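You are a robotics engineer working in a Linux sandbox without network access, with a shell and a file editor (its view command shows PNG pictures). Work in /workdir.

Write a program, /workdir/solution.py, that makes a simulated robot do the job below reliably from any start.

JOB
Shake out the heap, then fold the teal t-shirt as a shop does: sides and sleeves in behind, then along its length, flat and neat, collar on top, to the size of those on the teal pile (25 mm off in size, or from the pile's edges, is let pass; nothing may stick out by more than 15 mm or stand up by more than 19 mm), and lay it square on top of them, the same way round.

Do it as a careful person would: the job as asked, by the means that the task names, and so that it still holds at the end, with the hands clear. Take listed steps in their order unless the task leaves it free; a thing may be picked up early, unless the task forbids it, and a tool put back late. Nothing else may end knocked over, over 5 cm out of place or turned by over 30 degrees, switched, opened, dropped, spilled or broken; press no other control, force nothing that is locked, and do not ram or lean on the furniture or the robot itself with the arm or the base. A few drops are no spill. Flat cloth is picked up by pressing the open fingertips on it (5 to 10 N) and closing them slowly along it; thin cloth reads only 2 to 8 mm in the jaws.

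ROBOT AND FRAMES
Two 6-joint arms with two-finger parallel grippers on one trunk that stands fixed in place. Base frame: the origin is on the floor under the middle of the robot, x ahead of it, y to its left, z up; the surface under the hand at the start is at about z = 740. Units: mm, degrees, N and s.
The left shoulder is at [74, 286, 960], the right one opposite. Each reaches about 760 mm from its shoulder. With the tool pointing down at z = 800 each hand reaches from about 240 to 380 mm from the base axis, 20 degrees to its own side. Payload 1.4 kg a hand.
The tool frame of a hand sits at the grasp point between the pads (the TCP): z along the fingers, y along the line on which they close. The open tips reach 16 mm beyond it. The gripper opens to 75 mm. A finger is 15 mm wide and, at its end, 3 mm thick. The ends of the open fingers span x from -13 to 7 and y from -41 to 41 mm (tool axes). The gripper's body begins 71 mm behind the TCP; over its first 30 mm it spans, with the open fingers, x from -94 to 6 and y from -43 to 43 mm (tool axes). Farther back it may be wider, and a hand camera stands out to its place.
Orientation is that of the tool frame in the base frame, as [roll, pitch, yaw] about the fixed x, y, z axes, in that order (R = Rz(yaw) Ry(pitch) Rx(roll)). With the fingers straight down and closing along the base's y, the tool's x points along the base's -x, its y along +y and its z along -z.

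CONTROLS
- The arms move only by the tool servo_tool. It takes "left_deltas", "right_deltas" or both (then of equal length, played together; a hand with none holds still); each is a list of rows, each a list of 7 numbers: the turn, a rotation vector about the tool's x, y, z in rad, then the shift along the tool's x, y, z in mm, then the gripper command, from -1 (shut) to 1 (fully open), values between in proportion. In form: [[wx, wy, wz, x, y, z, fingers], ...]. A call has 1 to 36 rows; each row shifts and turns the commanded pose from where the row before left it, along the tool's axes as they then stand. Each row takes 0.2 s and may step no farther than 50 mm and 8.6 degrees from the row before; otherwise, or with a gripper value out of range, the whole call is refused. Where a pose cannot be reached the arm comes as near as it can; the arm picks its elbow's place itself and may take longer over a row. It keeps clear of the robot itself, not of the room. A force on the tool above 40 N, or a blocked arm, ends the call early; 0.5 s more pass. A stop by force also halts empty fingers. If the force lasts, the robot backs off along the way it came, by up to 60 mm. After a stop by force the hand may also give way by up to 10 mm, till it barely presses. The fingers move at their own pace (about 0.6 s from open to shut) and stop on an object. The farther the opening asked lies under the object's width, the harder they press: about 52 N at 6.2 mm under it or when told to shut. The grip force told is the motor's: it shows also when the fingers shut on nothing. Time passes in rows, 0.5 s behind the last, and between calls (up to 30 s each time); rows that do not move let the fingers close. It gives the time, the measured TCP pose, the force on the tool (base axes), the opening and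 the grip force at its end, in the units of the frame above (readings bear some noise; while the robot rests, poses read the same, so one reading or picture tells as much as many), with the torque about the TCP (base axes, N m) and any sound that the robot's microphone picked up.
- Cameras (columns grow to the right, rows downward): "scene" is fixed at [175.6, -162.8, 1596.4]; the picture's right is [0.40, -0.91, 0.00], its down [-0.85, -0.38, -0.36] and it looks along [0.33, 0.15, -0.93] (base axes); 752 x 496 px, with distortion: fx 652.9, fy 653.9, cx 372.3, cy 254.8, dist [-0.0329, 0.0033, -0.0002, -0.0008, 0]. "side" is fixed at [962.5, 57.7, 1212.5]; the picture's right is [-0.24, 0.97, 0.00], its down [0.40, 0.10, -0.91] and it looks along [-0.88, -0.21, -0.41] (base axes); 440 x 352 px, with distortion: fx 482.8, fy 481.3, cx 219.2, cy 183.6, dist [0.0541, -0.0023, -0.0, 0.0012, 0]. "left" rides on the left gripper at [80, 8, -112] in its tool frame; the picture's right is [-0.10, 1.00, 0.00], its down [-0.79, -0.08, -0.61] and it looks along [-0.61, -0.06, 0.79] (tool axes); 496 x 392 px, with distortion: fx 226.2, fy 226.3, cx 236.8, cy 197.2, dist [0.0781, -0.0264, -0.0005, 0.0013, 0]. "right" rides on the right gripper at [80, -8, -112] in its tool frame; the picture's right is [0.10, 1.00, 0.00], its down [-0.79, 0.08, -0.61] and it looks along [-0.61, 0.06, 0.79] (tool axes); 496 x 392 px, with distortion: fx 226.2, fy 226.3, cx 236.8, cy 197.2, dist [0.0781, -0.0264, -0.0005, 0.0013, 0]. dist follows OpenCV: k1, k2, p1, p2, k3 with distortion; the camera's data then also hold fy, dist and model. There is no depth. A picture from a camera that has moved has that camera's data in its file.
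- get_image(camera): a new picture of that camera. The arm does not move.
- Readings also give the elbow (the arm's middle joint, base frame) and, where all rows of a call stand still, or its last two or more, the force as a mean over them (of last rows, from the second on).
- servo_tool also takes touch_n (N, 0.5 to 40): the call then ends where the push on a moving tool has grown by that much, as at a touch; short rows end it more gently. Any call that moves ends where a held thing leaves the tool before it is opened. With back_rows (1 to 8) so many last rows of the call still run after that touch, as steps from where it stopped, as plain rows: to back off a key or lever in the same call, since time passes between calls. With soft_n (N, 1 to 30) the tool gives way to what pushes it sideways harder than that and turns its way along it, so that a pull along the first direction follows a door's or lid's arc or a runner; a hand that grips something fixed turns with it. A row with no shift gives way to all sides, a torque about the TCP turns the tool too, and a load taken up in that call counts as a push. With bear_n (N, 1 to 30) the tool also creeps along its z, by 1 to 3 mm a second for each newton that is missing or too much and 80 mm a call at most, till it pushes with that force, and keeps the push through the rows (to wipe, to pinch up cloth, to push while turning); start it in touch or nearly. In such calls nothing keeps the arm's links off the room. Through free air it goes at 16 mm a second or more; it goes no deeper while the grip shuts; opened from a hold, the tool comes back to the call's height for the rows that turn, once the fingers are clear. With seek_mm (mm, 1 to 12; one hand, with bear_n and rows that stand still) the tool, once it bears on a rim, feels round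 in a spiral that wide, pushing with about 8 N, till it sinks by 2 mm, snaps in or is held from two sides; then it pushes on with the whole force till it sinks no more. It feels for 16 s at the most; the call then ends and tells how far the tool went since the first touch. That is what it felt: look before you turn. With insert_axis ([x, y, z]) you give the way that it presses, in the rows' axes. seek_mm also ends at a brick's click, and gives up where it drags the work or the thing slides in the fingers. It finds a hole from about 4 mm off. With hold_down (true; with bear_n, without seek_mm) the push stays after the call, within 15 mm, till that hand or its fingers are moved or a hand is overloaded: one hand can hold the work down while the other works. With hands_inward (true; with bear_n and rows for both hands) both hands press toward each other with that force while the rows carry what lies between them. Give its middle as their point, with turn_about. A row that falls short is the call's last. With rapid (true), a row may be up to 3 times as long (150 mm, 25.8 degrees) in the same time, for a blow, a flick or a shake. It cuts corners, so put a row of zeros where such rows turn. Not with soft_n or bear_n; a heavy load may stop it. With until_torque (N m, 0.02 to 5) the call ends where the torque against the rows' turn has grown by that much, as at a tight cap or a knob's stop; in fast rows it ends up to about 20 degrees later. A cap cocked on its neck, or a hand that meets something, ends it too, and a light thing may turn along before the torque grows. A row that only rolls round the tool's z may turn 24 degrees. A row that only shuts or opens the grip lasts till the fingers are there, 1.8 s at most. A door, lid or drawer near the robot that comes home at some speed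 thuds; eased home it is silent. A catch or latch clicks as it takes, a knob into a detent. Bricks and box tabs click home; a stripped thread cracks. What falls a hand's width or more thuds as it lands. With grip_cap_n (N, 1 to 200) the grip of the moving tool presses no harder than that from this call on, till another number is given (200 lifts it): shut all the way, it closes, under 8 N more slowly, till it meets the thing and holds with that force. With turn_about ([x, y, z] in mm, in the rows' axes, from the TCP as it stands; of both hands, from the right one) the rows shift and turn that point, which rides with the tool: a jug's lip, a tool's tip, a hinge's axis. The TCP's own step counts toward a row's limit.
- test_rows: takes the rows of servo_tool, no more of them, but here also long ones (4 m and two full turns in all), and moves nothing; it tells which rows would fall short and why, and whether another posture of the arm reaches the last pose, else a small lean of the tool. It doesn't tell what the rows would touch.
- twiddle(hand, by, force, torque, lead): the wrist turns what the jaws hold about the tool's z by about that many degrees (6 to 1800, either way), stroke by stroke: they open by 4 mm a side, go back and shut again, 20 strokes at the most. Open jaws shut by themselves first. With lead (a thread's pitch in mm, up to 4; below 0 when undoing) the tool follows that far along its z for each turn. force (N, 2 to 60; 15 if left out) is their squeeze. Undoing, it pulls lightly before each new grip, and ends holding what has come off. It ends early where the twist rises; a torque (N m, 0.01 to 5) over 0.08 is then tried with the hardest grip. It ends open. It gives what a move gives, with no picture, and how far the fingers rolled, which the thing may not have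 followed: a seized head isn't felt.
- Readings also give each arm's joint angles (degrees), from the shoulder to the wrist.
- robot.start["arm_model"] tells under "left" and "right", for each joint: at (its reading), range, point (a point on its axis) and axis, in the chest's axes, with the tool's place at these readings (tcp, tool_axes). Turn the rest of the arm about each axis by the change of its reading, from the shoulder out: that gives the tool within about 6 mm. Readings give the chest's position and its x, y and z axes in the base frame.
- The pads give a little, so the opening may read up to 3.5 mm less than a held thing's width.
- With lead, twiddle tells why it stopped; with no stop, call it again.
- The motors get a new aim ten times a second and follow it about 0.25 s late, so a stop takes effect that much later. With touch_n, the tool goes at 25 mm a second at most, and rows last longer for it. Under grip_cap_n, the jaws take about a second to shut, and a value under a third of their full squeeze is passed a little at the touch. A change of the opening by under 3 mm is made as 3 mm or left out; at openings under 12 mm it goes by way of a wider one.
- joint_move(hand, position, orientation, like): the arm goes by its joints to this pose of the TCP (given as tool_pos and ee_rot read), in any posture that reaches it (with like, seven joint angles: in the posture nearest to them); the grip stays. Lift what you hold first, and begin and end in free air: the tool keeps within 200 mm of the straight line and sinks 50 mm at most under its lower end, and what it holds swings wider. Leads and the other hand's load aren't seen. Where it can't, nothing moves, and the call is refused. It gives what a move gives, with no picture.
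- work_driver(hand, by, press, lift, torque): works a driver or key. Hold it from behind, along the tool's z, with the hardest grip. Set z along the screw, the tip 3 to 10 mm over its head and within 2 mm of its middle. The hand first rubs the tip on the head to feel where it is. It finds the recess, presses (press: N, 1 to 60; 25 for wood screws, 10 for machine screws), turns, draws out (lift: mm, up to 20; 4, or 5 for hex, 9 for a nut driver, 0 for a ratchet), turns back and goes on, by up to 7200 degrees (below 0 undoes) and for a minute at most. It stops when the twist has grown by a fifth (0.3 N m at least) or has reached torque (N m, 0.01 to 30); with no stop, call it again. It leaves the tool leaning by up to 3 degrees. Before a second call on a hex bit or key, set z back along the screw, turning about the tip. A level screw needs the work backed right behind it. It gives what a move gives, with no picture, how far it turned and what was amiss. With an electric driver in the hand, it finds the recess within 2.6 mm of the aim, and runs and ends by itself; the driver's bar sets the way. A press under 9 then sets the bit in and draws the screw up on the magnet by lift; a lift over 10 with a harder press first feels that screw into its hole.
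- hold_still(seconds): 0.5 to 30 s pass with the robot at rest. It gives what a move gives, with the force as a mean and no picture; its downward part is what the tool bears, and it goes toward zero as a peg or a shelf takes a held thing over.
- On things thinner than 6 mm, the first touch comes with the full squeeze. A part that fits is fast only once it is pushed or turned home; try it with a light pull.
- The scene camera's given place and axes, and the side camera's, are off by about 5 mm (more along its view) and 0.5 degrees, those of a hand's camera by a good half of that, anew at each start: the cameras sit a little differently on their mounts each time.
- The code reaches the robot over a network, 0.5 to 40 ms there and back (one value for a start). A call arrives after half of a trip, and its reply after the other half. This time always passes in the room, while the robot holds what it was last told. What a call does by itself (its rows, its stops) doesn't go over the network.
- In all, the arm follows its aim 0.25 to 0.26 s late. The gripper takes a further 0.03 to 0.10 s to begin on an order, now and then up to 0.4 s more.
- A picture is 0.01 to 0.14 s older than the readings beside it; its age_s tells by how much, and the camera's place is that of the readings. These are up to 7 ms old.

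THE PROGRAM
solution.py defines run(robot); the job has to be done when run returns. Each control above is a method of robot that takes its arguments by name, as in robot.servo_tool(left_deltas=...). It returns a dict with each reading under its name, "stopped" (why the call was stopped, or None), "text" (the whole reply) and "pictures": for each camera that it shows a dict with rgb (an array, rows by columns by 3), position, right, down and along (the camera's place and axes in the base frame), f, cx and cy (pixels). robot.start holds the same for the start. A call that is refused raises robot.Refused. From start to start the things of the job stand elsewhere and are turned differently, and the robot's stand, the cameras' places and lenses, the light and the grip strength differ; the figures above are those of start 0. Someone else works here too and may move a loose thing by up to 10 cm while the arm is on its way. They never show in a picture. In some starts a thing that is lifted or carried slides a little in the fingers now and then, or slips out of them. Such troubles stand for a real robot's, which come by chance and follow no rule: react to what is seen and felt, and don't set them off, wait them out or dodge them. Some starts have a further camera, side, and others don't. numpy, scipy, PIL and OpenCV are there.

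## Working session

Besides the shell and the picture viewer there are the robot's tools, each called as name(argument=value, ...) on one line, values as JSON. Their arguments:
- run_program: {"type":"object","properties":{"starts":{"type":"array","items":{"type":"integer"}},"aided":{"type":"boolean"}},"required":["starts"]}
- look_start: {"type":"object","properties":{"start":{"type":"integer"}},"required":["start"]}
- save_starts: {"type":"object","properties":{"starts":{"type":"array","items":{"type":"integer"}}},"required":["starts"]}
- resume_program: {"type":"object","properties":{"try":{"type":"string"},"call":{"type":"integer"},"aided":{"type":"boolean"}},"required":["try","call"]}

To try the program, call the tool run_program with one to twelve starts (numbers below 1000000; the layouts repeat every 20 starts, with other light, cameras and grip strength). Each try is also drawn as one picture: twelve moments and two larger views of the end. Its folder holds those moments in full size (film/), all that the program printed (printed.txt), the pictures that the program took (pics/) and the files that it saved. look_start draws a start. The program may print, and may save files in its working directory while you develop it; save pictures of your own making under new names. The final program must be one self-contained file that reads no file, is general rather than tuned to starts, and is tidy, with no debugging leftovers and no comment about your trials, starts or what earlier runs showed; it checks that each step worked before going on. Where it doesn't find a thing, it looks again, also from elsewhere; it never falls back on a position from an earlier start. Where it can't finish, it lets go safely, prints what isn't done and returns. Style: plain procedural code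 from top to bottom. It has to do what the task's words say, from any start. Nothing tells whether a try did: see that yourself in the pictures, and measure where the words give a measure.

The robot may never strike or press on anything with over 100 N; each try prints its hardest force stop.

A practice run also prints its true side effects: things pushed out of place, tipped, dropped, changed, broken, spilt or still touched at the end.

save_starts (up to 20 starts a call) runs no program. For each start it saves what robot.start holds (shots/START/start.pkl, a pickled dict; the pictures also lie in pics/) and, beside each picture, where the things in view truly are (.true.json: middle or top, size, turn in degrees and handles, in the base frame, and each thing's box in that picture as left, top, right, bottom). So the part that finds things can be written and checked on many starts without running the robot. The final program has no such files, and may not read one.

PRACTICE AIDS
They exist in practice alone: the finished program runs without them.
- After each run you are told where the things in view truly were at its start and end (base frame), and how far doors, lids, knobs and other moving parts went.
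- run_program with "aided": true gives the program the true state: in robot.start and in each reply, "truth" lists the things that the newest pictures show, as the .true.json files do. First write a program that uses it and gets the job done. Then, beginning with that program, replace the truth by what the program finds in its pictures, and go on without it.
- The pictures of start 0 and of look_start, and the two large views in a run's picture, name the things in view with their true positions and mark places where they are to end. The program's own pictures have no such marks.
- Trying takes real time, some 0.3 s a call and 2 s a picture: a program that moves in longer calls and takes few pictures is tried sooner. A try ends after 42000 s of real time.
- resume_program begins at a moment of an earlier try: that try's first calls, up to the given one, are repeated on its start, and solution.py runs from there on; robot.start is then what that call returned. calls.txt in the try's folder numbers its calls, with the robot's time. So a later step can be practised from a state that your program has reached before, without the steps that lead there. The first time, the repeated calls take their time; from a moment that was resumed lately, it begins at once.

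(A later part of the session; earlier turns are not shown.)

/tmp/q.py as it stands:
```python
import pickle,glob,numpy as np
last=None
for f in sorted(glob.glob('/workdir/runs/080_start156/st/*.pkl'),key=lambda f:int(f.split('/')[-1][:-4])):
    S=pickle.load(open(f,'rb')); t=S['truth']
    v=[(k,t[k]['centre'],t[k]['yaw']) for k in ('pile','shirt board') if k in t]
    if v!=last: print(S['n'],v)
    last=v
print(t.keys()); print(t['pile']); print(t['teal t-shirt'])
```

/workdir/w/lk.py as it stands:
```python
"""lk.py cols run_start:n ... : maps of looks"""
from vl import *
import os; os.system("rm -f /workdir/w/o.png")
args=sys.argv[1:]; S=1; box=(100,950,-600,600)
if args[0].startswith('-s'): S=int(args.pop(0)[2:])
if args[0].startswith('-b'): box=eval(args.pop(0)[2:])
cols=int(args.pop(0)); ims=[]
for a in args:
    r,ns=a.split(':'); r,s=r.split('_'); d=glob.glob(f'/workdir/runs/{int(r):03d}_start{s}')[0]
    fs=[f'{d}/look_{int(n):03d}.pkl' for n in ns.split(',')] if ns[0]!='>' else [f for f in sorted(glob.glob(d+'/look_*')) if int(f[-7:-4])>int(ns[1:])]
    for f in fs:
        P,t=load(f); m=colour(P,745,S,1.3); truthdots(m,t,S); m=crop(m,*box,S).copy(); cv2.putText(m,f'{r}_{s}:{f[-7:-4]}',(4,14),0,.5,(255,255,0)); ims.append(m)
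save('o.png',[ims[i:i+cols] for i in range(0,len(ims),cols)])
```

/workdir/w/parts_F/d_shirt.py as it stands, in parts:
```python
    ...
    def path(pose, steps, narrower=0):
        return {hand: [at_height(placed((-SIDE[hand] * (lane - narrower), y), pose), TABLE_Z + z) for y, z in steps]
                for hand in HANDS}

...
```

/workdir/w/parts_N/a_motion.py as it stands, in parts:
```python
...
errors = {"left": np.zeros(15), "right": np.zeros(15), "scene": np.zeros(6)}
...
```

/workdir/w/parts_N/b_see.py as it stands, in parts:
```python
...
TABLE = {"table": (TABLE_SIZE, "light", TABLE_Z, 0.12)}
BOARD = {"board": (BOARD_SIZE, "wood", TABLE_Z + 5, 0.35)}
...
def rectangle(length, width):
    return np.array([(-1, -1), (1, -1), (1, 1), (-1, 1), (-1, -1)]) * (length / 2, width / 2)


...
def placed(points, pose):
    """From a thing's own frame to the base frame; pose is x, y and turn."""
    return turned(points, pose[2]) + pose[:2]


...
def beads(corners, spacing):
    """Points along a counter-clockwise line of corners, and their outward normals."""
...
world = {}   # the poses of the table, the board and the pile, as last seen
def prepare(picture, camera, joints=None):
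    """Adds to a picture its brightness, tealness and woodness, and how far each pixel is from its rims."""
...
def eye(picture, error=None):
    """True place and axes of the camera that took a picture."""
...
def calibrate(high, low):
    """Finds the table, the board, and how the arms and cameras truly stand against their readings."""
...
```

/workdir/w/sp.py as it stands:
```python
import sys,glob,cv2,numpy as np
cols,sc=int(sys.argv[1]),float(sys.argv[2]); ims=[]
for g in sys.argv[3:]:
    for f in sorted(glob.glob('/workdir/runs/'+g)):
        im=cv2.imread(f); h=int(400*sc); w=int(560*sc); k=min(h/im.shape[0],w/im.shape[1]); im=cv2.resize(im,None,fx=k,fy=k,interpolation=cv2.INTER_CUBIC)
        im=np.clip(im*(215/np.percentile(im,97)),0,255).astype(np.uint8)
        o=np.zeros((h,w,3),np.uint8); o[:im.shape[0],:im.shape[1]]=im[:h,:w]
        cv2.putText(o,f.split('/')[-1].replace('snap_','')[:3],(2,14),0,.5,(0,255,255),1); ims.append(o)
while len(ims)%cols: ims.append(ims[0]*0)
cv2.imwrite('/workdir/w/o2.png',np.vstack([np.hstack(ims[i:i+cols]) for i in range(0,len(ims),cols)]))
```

View /workdir/w/o2.png

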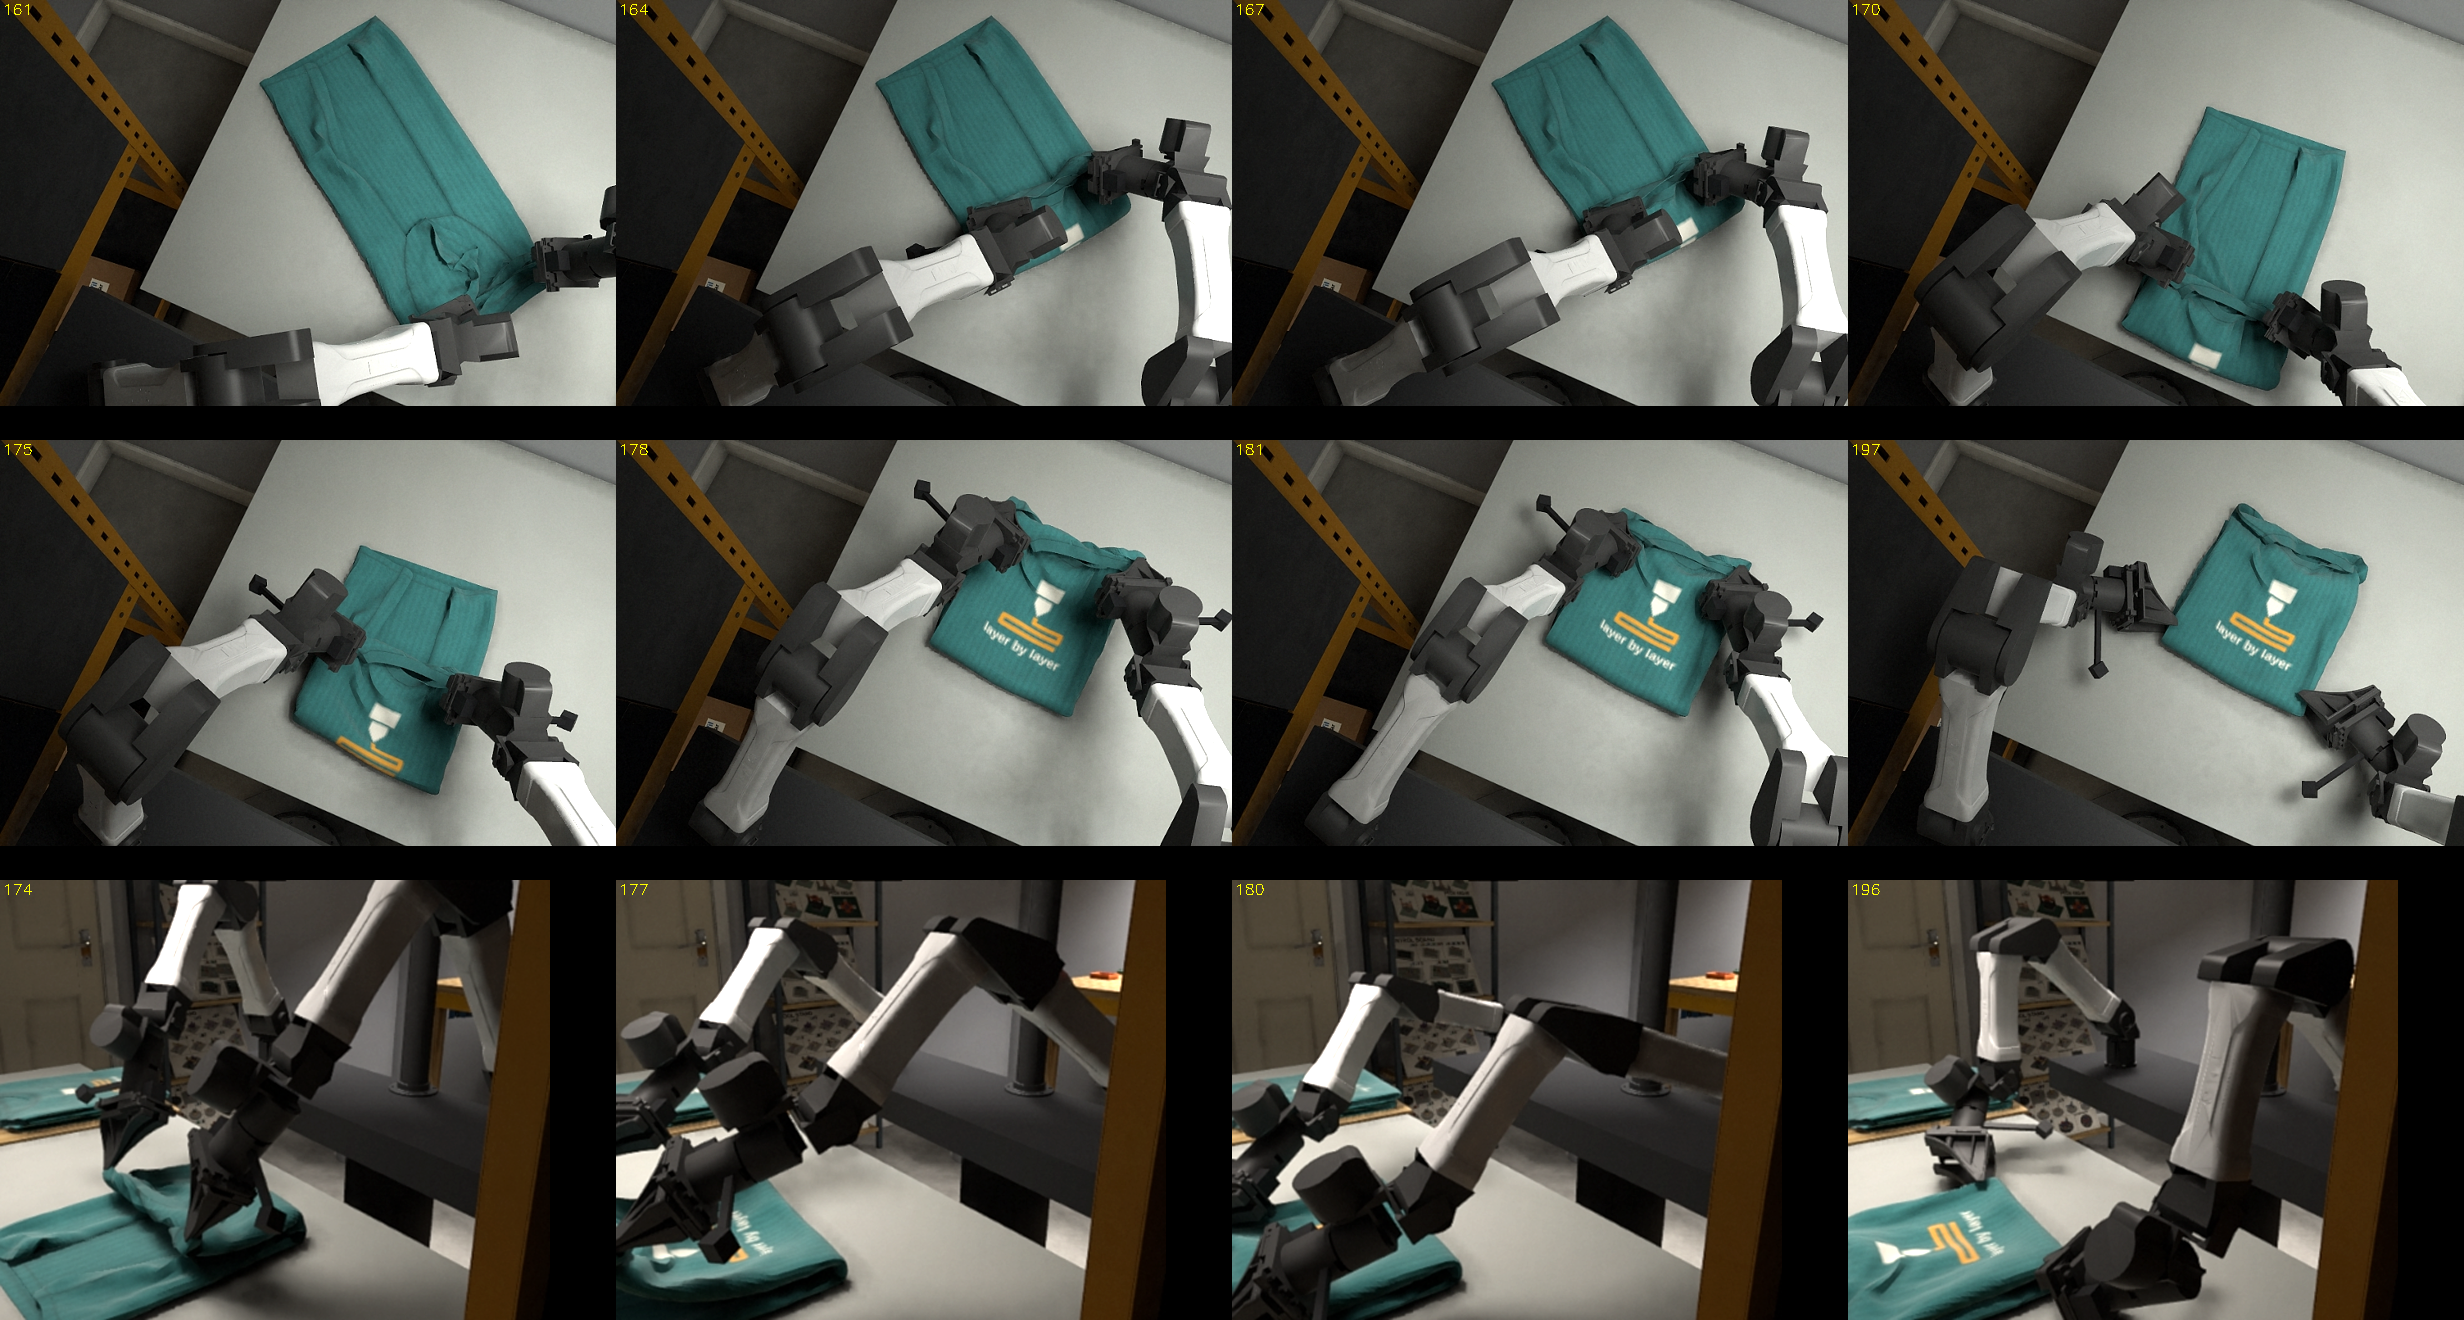

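```bash
cd /workdir; for r in 077_start130 078_start130; do sed "s/080_start156/$r/" /tmp/q.py | python3 - | grep -v "^{\|dict_keys"; done; python3 w/sp.py 4 1.1 '080_start156/snap_289*' '080_start156/snap_29[25]*' '080_start156/snap_313*' '080_start156/snap_288*' '080_start156/snap_29[14]*' '080_start156/snap_312*'
```

```text
1 [('pile', [494.0, -395.0, 777.0], -74.0), ('shirt board', [503.0, -397.0, 744.0], -75.0)]
25 [('pile', [456.0, -581.0, 777.0], -89.0), ('shirt board', [464.0, -585.0, 744.0], -90.0)]
260 [('pile', [442.0, -339.0, 777.0], -91.0), ('shirt board', [450.0, -343.0, 744.0], -92.0)]
272 [('pile', [408.0, -94.0, 777.0], -92.0), ('shirt board', [416.0, -98.0, 744.0], -93.0)]
284 [('pile', [385.0, 32.0, 777.0], -91.0), ('shirt board', [394.0, 28.0, 744.0], -92.0)]Traceback (most recent call last):
  File "<stdin>", line 8, in <module>
NameError: name 't' is not defined
```

View /workdir/w/o2.png

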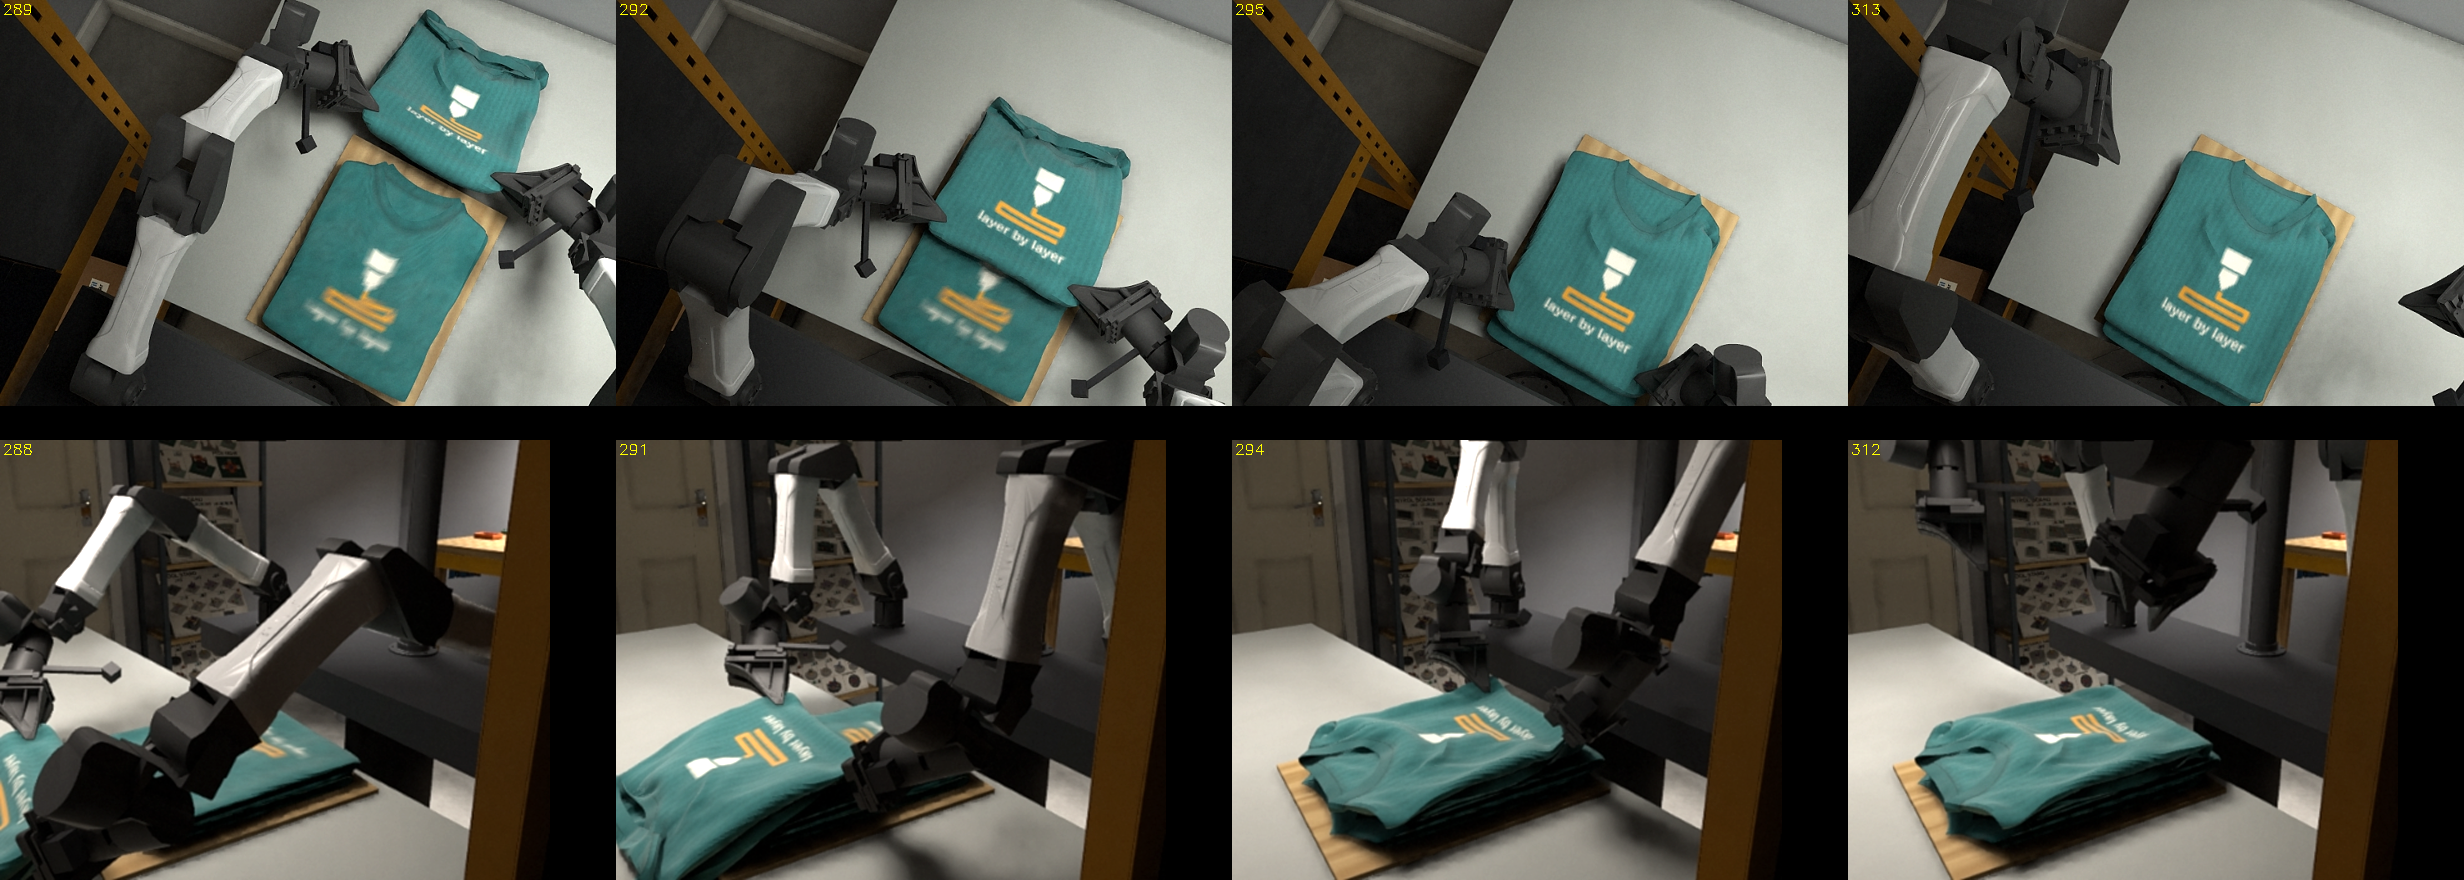

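```bash
cd /workdir; sed -n '/^sleeve .941/,/^LOOK 160/p' runs/080_start148/log.txt | cut -c1-200 | awk '!/^    T/ || prev!=$0 {print} /^    T/{prev=$0}' | head -120; python3 w/lk.py -s2 3 '80_148:76,99,130' '80_156:76,100,122'
```

```text
sleeve [941.7 231.3 -46. ] 0.9702970297029703
#77 10r 99.8s 1  |l 719,366,830 e2,-5,8 F-4,-1,0 w41.6
#78 5r 101.4s 4  |l 716,368,938 e-2,-3,-8 F-3,-0,-1 w41.6
#79 2r 103.5s 8R  |l 340,260,1113 e6,-2,1 F-1,1,-1 w41.6 |r 339,-302,1112 e2,-2,1 F2,-0,2 w0.0
neck [949.5 218.  -48. ] 0.9782608695652174 [-10.2  -0.8]
#80 2r 105.8s 9R  |l 371,-32,830 e1,-5,7 F0,-0,0 w50.5 |r 612,-316,820 e4,-1,6 F0,-1,0 w50.5
#81 3r 106.8s 2  |l 369,-30,779 e1,-4,7 F0,0,2 w50.5 |r 610,-316,767 e3,-1,5 F-0,-1,1 w50.5
#82 10r 107.9s 3  |l 369,-28,760 e5,-10,21 F-0,-2,8 w50.5 |r 610,-316,753 e13,-3,29 F2,3,8 w50.5
#83 66r 113.4s 1  |l 376,-25,760 e12,-6,21 F0,1,7 w3.6 |r 617,-316,754 e20,-2,30 F1,2,7 w3.3
MARK take_shoulders 83 13:44:50
    T [[749, 404, 718], [460, 58, 746], [720, -365, 759], [312, 122, 744]] neck [466, -206, 742] open 0.6 top 768.0
    board [372.0, -607.0, 744.0] -4.0 [ 363.  -617.7   -4.1]
#84 48r 117.7s 18R  |l 446,242,1424 e-0,-3,-7 F1,-0,2 w3.3 |r 442,-119,1426 e4,3,-8 F-2,-1,-4 w3.0
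    T [[546, 270, 835], [457, -49, 826], [484, -132, 1263], [418, 293, 1289]] neck [419, 49, 1379] open 0.1 top 1444.0
#85 7r 118.4s 1  |l 452,261,1419 e5,-7,-11 F-1,-2,-2 w3.3 |r 444,-135,1425 e7,9,-9 F2,3,4 w3.0
#86 5r 119.1s 1  |l 450,272,1422 e4,-13,-9 F1,-4,2 w3.3 |r 445,-145,1422 e7,16,-12 F1,4,1 w3.0
shoulders 411.48108180015754
#87 22r 121.5s 8R  |l 455,277,1420 e9,-9,-10 F1,-3,1 w3.3 |r 443,-145,1419 e5,16,-14 F-3,1,-6 w3.0
    T [[570, 244, 834], [537, -104, 837], [517, -182, 1266], [415, 330, 1289]] neck [435, 53, 1412] open 0.16 top 1440.0
lay 290 660 411.48108180015754
lay 820 220 411.48108180015754
#89 13r 123.1s 5  |l 288,266,1402 e5,-7,-2 F-0,-1,2 w3.3 |r 278,-141,1398 e3,12,-4 F-0,1,-1 w3.0
    T [[327, 291, 807], [259, -116, 794], [281, -188, 1236], [241, 297, 1268]] neck [266, 49, 1388] open 0.11 top 1420.0
#90 26r 126.0s 11R  |l 808,264,957 e-1,-14,-0 F-8,-0,-1 w3.3 |r 802,-147,958 e-3,13,-5 F-5,-0,-0 w3.0
    T [[381, 317, 743], [357, -108, 742], [845, -182, 786], [774, 319, 818]] neck [790, 46, 947] open 0.64 top 976.0
#91 17r 127.8s 5  |l 768,93,842 e0,-14,12 F1,-1,0 w3.3 |r 761,-321,877 e-5,16,-20 F2,1,-1 w3.0
    T [[438, 317, 742], [350, -103, 742], [861, -224, 748], [762, 163, 757]] neck [752, -128, 850] open 0.61 top 890.0
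#92 9r 128.7s 1  |l 768,101,841 e1,-6,12 F1,-1,0 w41.2
#93 18r 130.2s 3  |l 769,104,934 e-0,-3,-5 F7,-3,-1 w41.2
    T [[449, 316, 742], [350, -102, 742], [862, -232, 748], [770, 137, 755]] neck [720, -171, 804] open 0.61 top 890.0
#94 27r 132.7s 10R  |l 337,261,1113 e3,-1,2 F2,0,1 w41.2
#96 16r 134.2s 5R  |l 158,-16,1024 e-0,-2,6 F-0,2,-1 w0.0
#98 13r 135.6s 4R  |l 338,-27,1020 e-1,1,2 F-2,2,-2 w0.0
PEEK 99
corner [ 347.9 -131.2] [336.2 -51.2] -145.74054090007877
#100 14r 137.1s 4R  |l 360,-51,832 e3,-5,9 F2,-2,0 w50.8
#101 9r 138.0s 2  |l 358,-49,779 e1,-4,7 F-0,0,0 w50.8
    T [[449, 316, 742], [349, -102, 742], [862, -232, 748], [770, 137, 755]] neck [720, -171, 804] open 0.61 top 890.0
#102 10r 139.1s 3  |l 358,-47,762 e6,-9,23 F2,-2,8 w50.5
#103 18r 141.0s 1  |l 360,-53,761 e8,-15,23 F0,-1,7 w2.3
#104 11r 142.2s 1  |l 360,-52,761 e8,-14,23 F-0,-0,8 w55.4
#105 11r 143.3s 3  |l 347,-36,770 e-5,2,-9 F-0,0,-1 w55.8
    T [[438, 300, 748], [346, -102, 742], [862, -232, 748], [770, 137, 755]] neck [722, -173, 800] open 0.6 top 890.0
#106 12r 144.4s 3  |l 359,-50,761 e3,-9,22 F2,-0,10 w55.8
    T [[438, 300, 748], [348, -105, 742], [862, -233, 748], [770, 137, 755]] neck [722, -173, 800] open 0.6 top 890.0
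#107 7r 145.1s 1  |l 359,-49,762 e2,-7,18 F-1,1,6 w55.8
#108 21r 147.2s 1  |l 362,-54,762 e5,-12,18 F0,-3,6 w2.3
#109 48r 152.7s 1  |l 362,-50,762 e5,-8,18 F-1,2,4 w62.0
#110 12r 154.1s 3  |l 352,-38,771 e-5,4,-8 F1,0,-1 w62.0
    T [[438, 300, 748], [346, -104, 742], [862, -233, 748], [770, 137, 755]] neck [722, -173, 800] open 0.6 top 890.0
#111 10r 155.2s 3  |l 361,-50,762 e5,-7,23 F2,-1,8 w62.0
    T [[438, 300, 748], [347, -105, 741], [862, -233, 748], [770, 137, 755]] neck [722, -173, 800] open 0.6 top 890.0
#112 21r 157.3s 1  |l 363,-57,762 e7,-14,23 F1,-0,7 w2.3
#113 28r 160.3s 12R  |l 446,251,1318 e1,-6,-7 F-3,-1,-5 w2.3 |r 436,-316,1326 e1,-1,-5 F-2,2,-4 w2.0
    T [[457, 217, 976], [459, 250, 1213], [412, -202, 1186], [467, -205, 812]] neck [424, -351, 1162] open 0.17 top 1333.0
#114 7r 161.1s 1  |l 448,270,1317 e3,-9,-8 F2,-3,4 w2.3 |r 433,-333,1327 e-2,5,-4 F2,0,3 w2.0
#115 6r 161.9s 1  |l 449,280,1317 e4,-17,-8 F0,-4,1 w2.3 |r 429,-342,1332 e-6,14,1 F-0,4,-4 w2.0
side 612.1498648006035
#116 18r 164.1s 8R  |l 456,280,1313 e10,-18,-12 F-1,-3,-2 w2.3 |r 431,-342,1324 e-5,12,-7 F-0,3,-2 w2.0
    T [[382, 196, 994], [456, 259, 1209], [389, -225, 1195], [380, -175, 850]] neck [437, -375, 1157] open 0.18 top 1329.0
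lay 290 540 612.1498648006035
lay 795 45 612.1498648006035
#118 12r 165.6s 5  |l 290,272,1289 e5,-15,1 F2,-0,2 w2.3 |r 272,-344,1293 e-1,6,-1 F0,4,-2 w2.0
    T [[285, 218, 947], [293, 256, 1185], [231, -231, 1160], [296, -207, 787]] neck [280, -378, 1128] open 0.14 top 1305.0
#119 24r 168.5s 11R  |l 783,276,794 e-0,-14,7 F-8,0,1 w2.3 |r 777,-338,797 e-0,9,3 F-8,2,2 w2.0
    T [[475, 241, 742], [708, 260, 758], [660, -223, 761], [331, -177, 741]] neck [656, -364, 742] open 0.73 top 806.0
#121 12r 169.8s 1  |l 784,286,797 e2,-4,9 F-2,0,0 w41.2 |r 777,-333,799 e-0,14,5 F-3,1,0 w40.9
#122 6r 171.2s 4  |l 786,288,934 e1,-2,-7 F0,0,0 w41.2 |r 776,-345,933 e-1,2,-16 F-2,0,-1 w40.9
#123 3r 173.7s 10R  |l 335,266,1117 e1,5,6 F1,0,3 w41.2 |r 339,-302,1115 e2,-2,4 F2,-0,3 w40.9
MARK take_one_side 123 13:53:56
    T [[475, 241, 742], [708, 260, 745], [659, -224, 762], [332, -177, 741]] neck [658, -363, 742] open 0.77 top 776.0
    board [372.0, -607.0, 744.0] -4.0 [ 363.  -617.7   -4.1]
#124 3r 176.0s 9R  |l 466,167,1037 e-4,-2,3 F-2,0,-0 w0.0 |r 352,-113,1100 e1,2,1 F-0,-1,0 w0.0
#127 4r 179.6s 15R  |l 373,87,1200 e3,-3,-4 F1,-1,1 w0.0 |r 441,-521,1088 e-3,-1,0 F-5,1,-3 w0.0
#130 2r 181.8s 8R  |l 335,261,1113 e1,-1,2 F2,-1,1 w0.0 |r 339,-302,1112 e2,-2,1 F2,-1,1 w0.0
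LOOK 130
inspect [582.9 277.5  20. ] 0.6779661016949152 [761.6 273.7  -8.3] 0.7555555555555555
fold_sides: the shirt does not lie flat
#131 1r 183.0s 1  |l 335,260,1113 e1,-1,2 F0,-0,1 w41.2
#132 1r 184.2s 3R  |l 332,253,1139 e-1,-1,1 F-1,3,-3 w41.2
#133 1r 185.3s 1  |r 338,-302,1112 e2,-2,1 F1,0,1 w41.6
#134 1r 186.4s 3R  |r 336,-294,1131 e1,-0,-2 F-1,-2,-3 w41.6
#135 1r 187.8s 4R  |l 334,261,1112 e0,-1,1 F2,-1,2 w41.2
#136 1r 189.1s 4R  |r 339,-302,1109 e2,-2,-2 F1,0,2 w41.6
room [ 377.  -605.3    0. ] 563.8895314698127
MARK make_room 136 13:54:13
    board [372.0, -607.0, 744.0] -4.0 [ 363.  -617.7   -4.1]
#137 2r 191.4s 9R  |l 468,168,1036 e-3,-1,3 F-2,-0,-1 w0.0 |r 351,-115,1101 e-1,-0,1 F0,0,0 w0.0
#140 4r 195.0s 15R  |l 373,86,1199 e3,-4,-6 F0,-0,-0 w0.0 |r 442,-519,1088 e-3,1,0 F-1,1,-1 w0.0
#143 2r 197.2s 8R  |l 335,260,1115 e1,-2,4 F2,0,3 w0.0 |r 337,-301,1112 e-0,-1,1 F2,1,1 w0.0
LOOK 143
#145 2r 199.3s 7R  |r 710,-383,823 e-0,-2,2 F3,-1,0 w52.8
#146 1r 200.2s 2  |r 712,-384,778 e3,-3,10 F1,-1,0 w52.8
#147 5r 201.3s 3  |r 715,-382,758 e20,-4,34 F3,0,3 w53.1
#148 5r 202.1s 1  |r 715,-385,758 e29,-8,51 F4,1,10 w53.1
#149 10r 203.2s 1  |r 714,-384,757 e29,-8,51 F2,1,8 w1.7
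MARK take_heap 149 13:54:47
    T [[475, 241, 742], [708, 260, 745], [659, -224, 763], [335, -183, 741]] neck [667, -366, 742] open 0.77 top 776.0
    board [372.0, -607.0, 744.0] -4.0 [ 363.  -617.7   -4.1]
#150 9r 204.1s 2  |l 335,260,1114 e1,-2,3 F1,1,2 w0.0
#151 40r 207.8s 18R stopped in row 17 (right hand): the held thing left the tool; the commanded pose is now the measured one |r 371,-93,1417 e8,19,-109 F-2,-2,-2 w0.0
    T [[516, 193, 742], [660, 13, 746], [385, 71, 759], [442, -109, 754]] neck [359, -39, 825] open 0.34 top 848.0
take_shoulders: stopped in row 17 (right hand): the held thing left the tool; the commanded pose is now the measured one
#152 9r 208.8s 1  |l 335,259,1114 e1,-2,3 F1,-0,0 w41.6
#153 9r 209.7s 2  |l 335,259,1114 e1,-2,3 F-1,0,0 w41.6
room [ 377.  -605.3    0. ] 563.8895314698127
MARK make_room 153 13:55:53
    T [[516, 193, 742], [660, 13, 746], [385, 71, 759], [442, -109, 755]] neck [360, -38, 825] open 0.34 top 849.0
    board [372.0, -607.0, 744.0] -4.0 [ 363.  -617.7   -4.1]
#154 4r 212.2s 10R  |l 468,168,1035 e-3,-1,2 F-2,-1,-0 w0.0 |r 352,-114,1103 e0,1,3 F1,-0,1 w0.0
#157 4r 215.8s 15R  |l 373,85,1201 e3,-5,-4 F2,-1,0 w0.0 |r 442,-522,1088 e-3,-1,0 F-4,0,-3 w0.0
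#160 2r 218.0s 8R  |l 336,258,1114 e2,-3,3 F1,-1,2 w0.0 |r 336,-301,1112 e-1,-1,1 F-1,-1,-0 w0.0
LOOK 160
```

View /workdir/w/o.png

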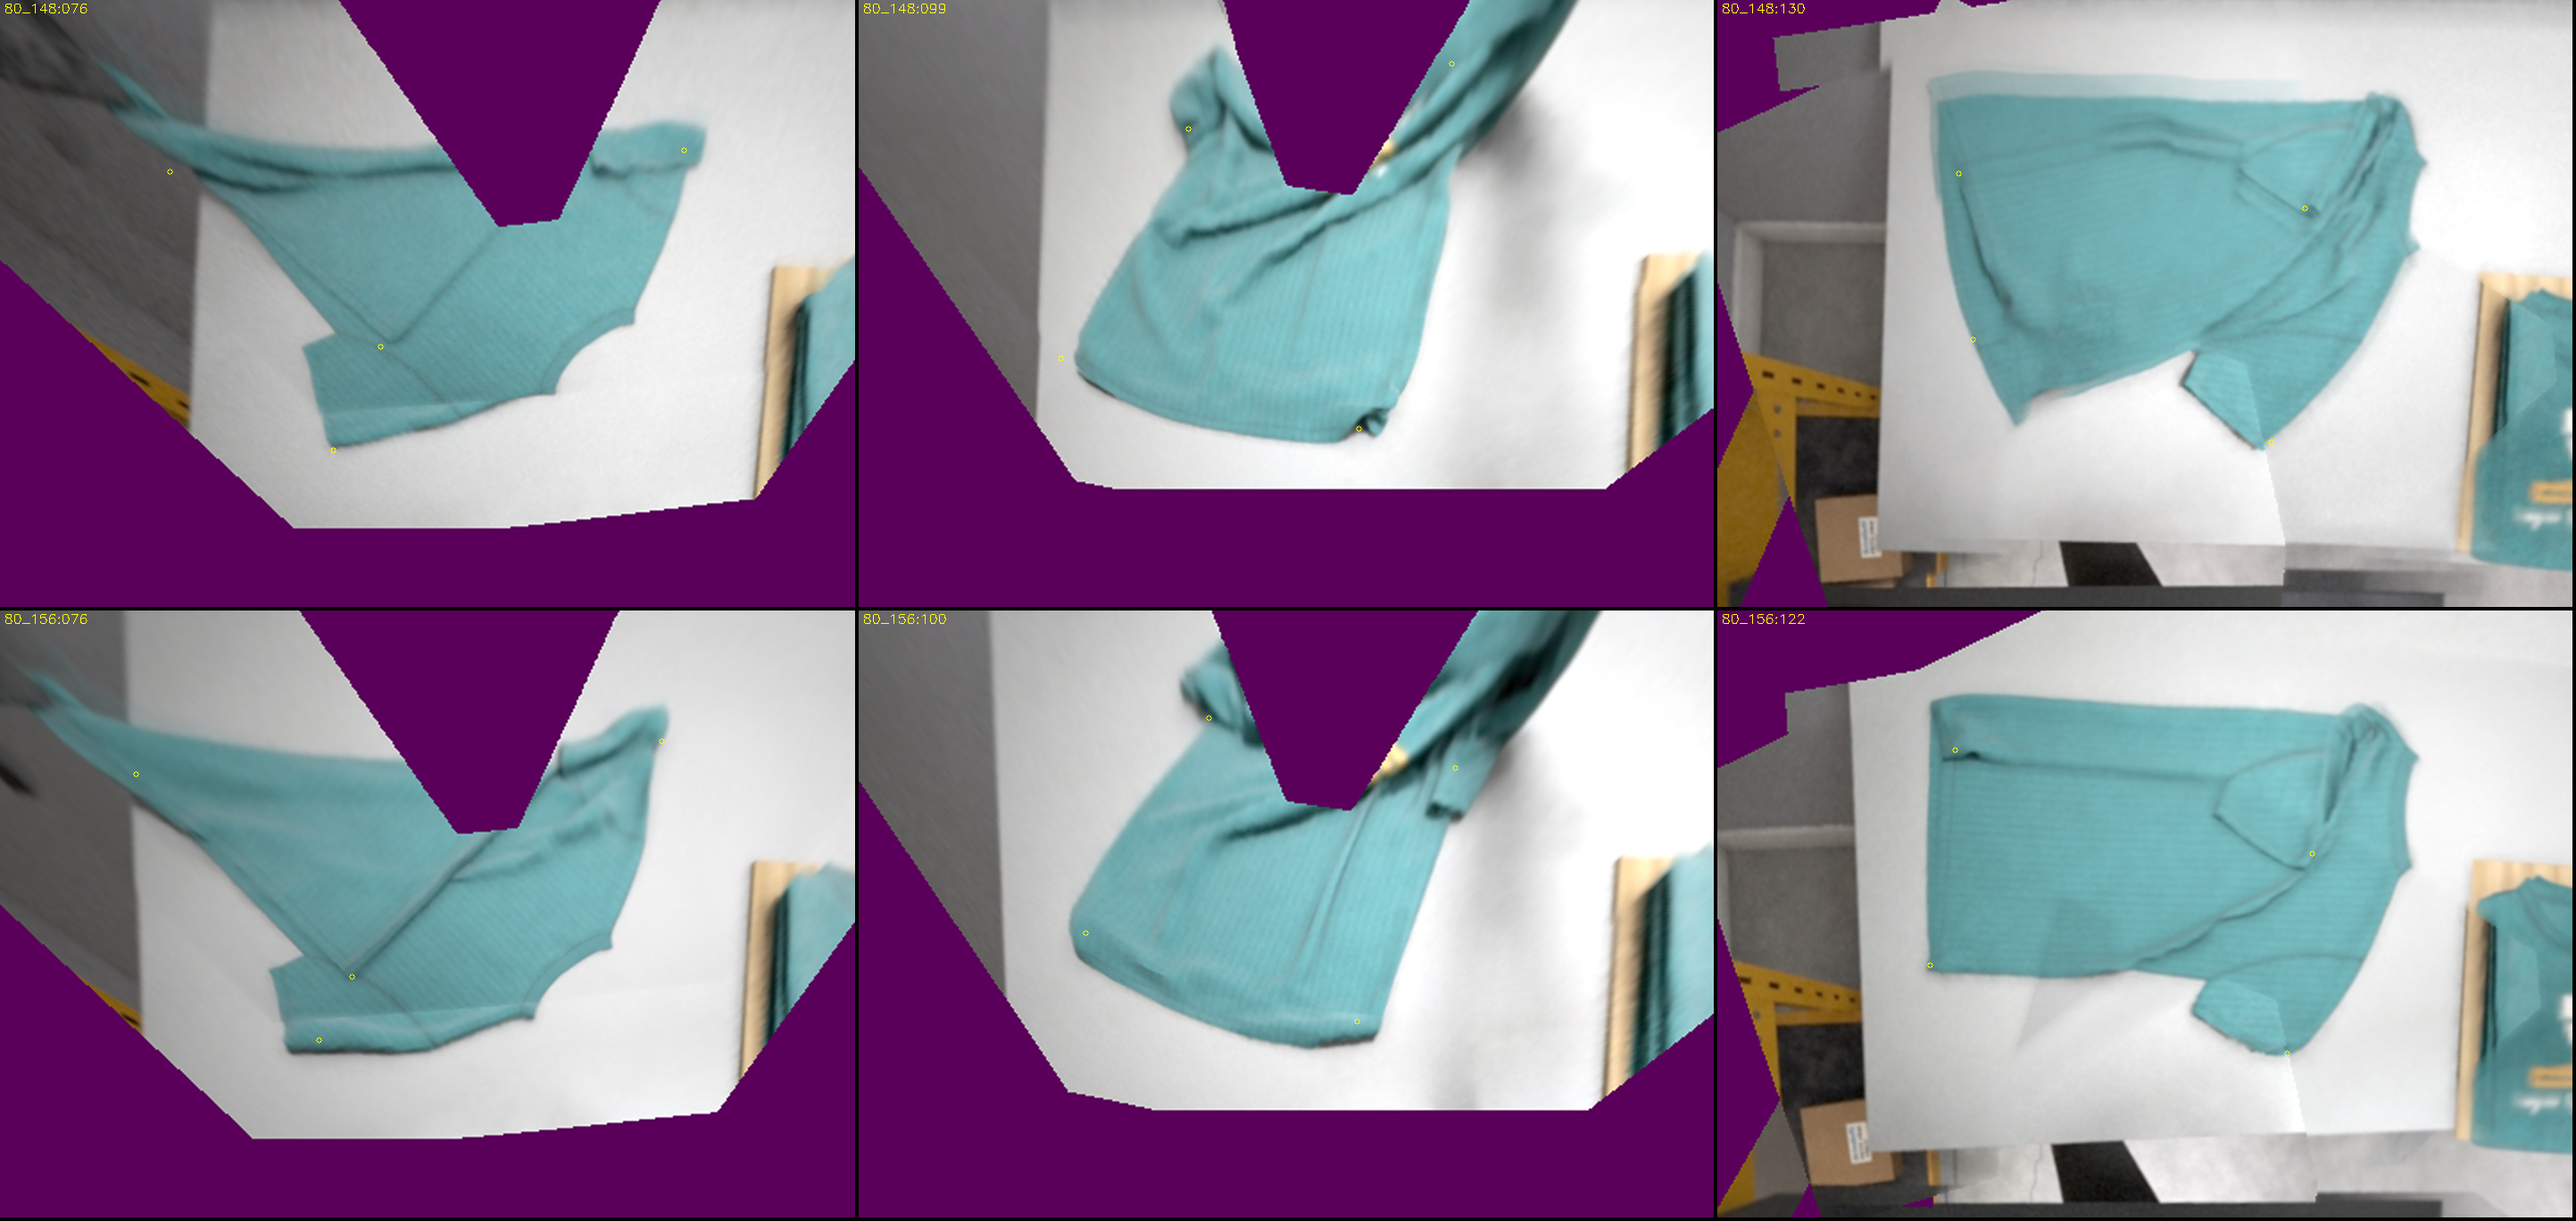

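```bash
cd /workdir; ls -t w/*.py | head -40 | tr '\n' ' '; ls runs/*/cal.pkl | tr '\n' ' '; grep -h "^CAL" runs/0[678]*/log.txt | sed 's/.*} //' ; grep -l "cal.pkl" w/*.py /tmp/*.py
```

```text
w/sp.py w/mk.py w/fake.py w/caps.py w/raw.py w/t9.py w/pinches.py w/devrun.py w/t_sl.py w/t1.py w/t2.py w/devlog.py w/e1.py w/t3.py w/ft.py w/hm.py w/hc.py w/lk.py w/sn.py w/drv_probe.py w/t_fake.py w/t8.py w/drv_full.py w/t_body.py w/drv_last.py w/probe.py w/v5.py w/v6.py w/ed.py w/t7.py w/t6.py w/t5.py w/t4.py w/vl.py w/t_bed.py w/t_cal.py w/t_jo8.py w/t_jo7.py w/t_jo6.py w/t_jo5.py runs/011_start20/cal.pkl runs/011_start27/cal.pkl runs/011_start32/cal.pkl runs/011_start33/cal.pkl runs/014_start20/cal.pkl runs/014_start25/cal.pkl runs/014_start27/cal.pkl runs/014_start32/cal.pkl runs/014_start33/cal.pkl runs/014_start39/cal.pkl runs/015_start20/cal.pkl runs/015_start27/cal.pkl runs/015_start32/cal.pkl runs/015_start33/cal.pkl runs/016_start20/cal.pkl runs/016_start27/cal.pkl runs/016_start32/cal.pkl runs/016_start33/cal.pkl runs/017_start32/cal.pkl runs/017_start33/cal.pkl runs/019_start20/cal.pkl runs/019_start32/cal.pkl runs/023_start27/cal.pkl runs/023_start32/cal.pkl runs/024_start27/cal.pkl runs/024_start32/cal.pkl runs/025_start25/cal.pkl runs/025_start32/cal.pkl runs/036_start25/cal.pkl runs/036_start32/cal.pkl runs/037_start25/cal.pkl runs/037_start32/cal.pkl runs/065_start32/cal.pkl runs/066_start40/cal.pkl runs/066_start53/cal.pkl runs/067_start46/cal.pkl runs/067_start58/cal.pkl runs/069_start46/cal.pkl runs/069_start58/cal.pkl runs/072_start81/cal.pkl runs/072_start92/cal.pkl runs/073_start32/cal.pkl runs/073_start81/cal.pkl runs/074_start86/cal.pkl runs/074_start97/cal.pkl runs/075_start86/cal.pkl runs/075_start97/cal.pkl runs/076_start102/cal.pkl runs/076_start115/cal.pkl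 runs/077_start124/cal.pkl runs/077_start130/cal.pkl runs/079_start133/cal.pkl runs/079_start144/cal.pkl runs/080_start148/cal.pkl runs/080_start156/cal.pkl [ 1.3 -2.5  0.3]
[-1.   0.3  0.2]
[-3.4  0.2 -0.3]
[-3.3 -1.5 -0.5]
[-1.9  1.3  0.1]
[-3.1 -1.6 -0.5]
[-2.1  1.2  0.1]
[-0.7 -0.   0.4]
[-1.8 -1.8  0. ]
[ 0.7 -1.9  0.3]
[-0.6 -0.4  0.4]
[-0.7 -0.5 -0.3]
[-1.5 -1.3  0. ]
[-0.9 -0.6 -0.3]
[-1.6 -1.2  0. ]
[-0.6  0.3  0.2]
[-2.8 -0.5 -0.1]
[-0.7 -1.3  0.1]
[-1.  -0.4 -0.3]
[-2.5 -0.1 -0.4]
[-1.2 -1.  -0.1]
[-8.3 -6.4 -0.8]
[-1.7  0.5 -0.6]
w/devrun.py
```

```bash
cd /workdir; cat > w/tc.py <<'E'
import sys,pickle,time; sys.path[:0]=['/workdir/w','/workdir/w/parts']
from d_shirt import *
import b_see
np.set_printoptions(precision=1,suppress=True,linewidth=200)
def load(r):
    H,L,T=pickle.load(open(f'/workdir/runs/{r}/cal.pkl','rb')); f=lambda P:[prepare(p,p['camera'],p['joints']) for p in P]
    for k in errors: errors[k]=errors[k]*0
    world.clear(); return f(H),f(L),T
def draw(P,out):
    ims=[]
    for p in P:
        im=np.clip(p['rgb'][...,::-1]*(230/np.percentile(p['rgb'],98)),0,255).astype(np.uint8).copy(); place,axes=eye(p)
        for name,(size,_,z,_) in (TABLE|BOARD).items():
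            if name not in world: continue
            pts=placed(beads(rectangle(*size),25)[0],world[name]); r=(np.c_[pts,np.full(len(pts),z)]-place)@axes; r=r[(r[:,2]>50)&(np.abs(r[:,:2]/r[:,2:])<1.4).all(1)]
            if len(r):
                uv=cv2.projectPoints(r,np.zeros(3),np.zeros(3),np.array([[p['f'],0,p['cx']],[0,p['fy'],p['cy']],[0,0,1]]),np.array(p['dist'],float))[0][:,0]
                for u in uv: cv2.circle(im,tuple(int(round(a)) for a in u),1,(0,0,255),-1)
        ims.append(cv2.resize(im,(496,392)))
    while len(ims)%5: ims.append(ims[0]*0)
    cv2.imwrite(out,np.vstack([np.hstack(ims[i:i+5]) for i in range(0,len(ims),5)]))
if __name__=='__main__':
    al=b_see.align
    def align(*a,**k): al(*a,**k); V and print('  ',a[2],world,errors['left'][:6],errors['right'][:6],errors['scene'])
    b_see.align=align; V=len(sys.argv)==2
    for r in sys.argv[1:]:
        H,L,T=load(r); t=time.time(); calibrate(H,L); b=T['shirt board']
        print(r,world['table'],world['board']-[*b['centre'][:2],b['yaw']+90],errors['left'][3:6],errors['right'][3:6],round(time.time()-t))
    draw(H+L,'/workdir/w/o.png')
E
python3 w/tc.py 080_start148
```

```text
   (80, 60, 40, 20) {'table': array([ 549.5, -325.1,   -0.6])} [ 0.3 -0.  -0.1 -1.8  0.8  5.2] [-0.5 -0.2 -0.1 -0.7 -2.4 -0.9] [-0.2  0.  -0.2  0.2  0.9  0.2]
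   (35, 20) {'table': array([ 545.7, -331.7,   -0.6]), 'board': array([ 391.3, -527.7,   -6.1])} [ 0.4  0.1 -0.  -1.5  0.2  4.7] [-0.5 -0.3 -0.2  0.2 -2.4 -0.4] [-0.2 -0.3 -0.1 -1.9  0.9 -1.4]
   (30, 25, 20, 12, 8, 6, 6) {'table': array([ 550.5, -332. ,   -1.2]), 'board': array([ 397.7, -527.4,   -7.8])} [-0.  -0.7 -0.5  0.6  0.1  2.5] [ 0.3 -0.5  0.2  1.1 -3.8  2.5] [-0.6 -0.   0.3 -0.7  1.7 -4.5]
080_start148 [ 550.5 -332.    -1.2] [-8.3 -6.4 -0.8] [0.6 0.1 2.5] [ 1.1 -3.8  2.5] 9
```

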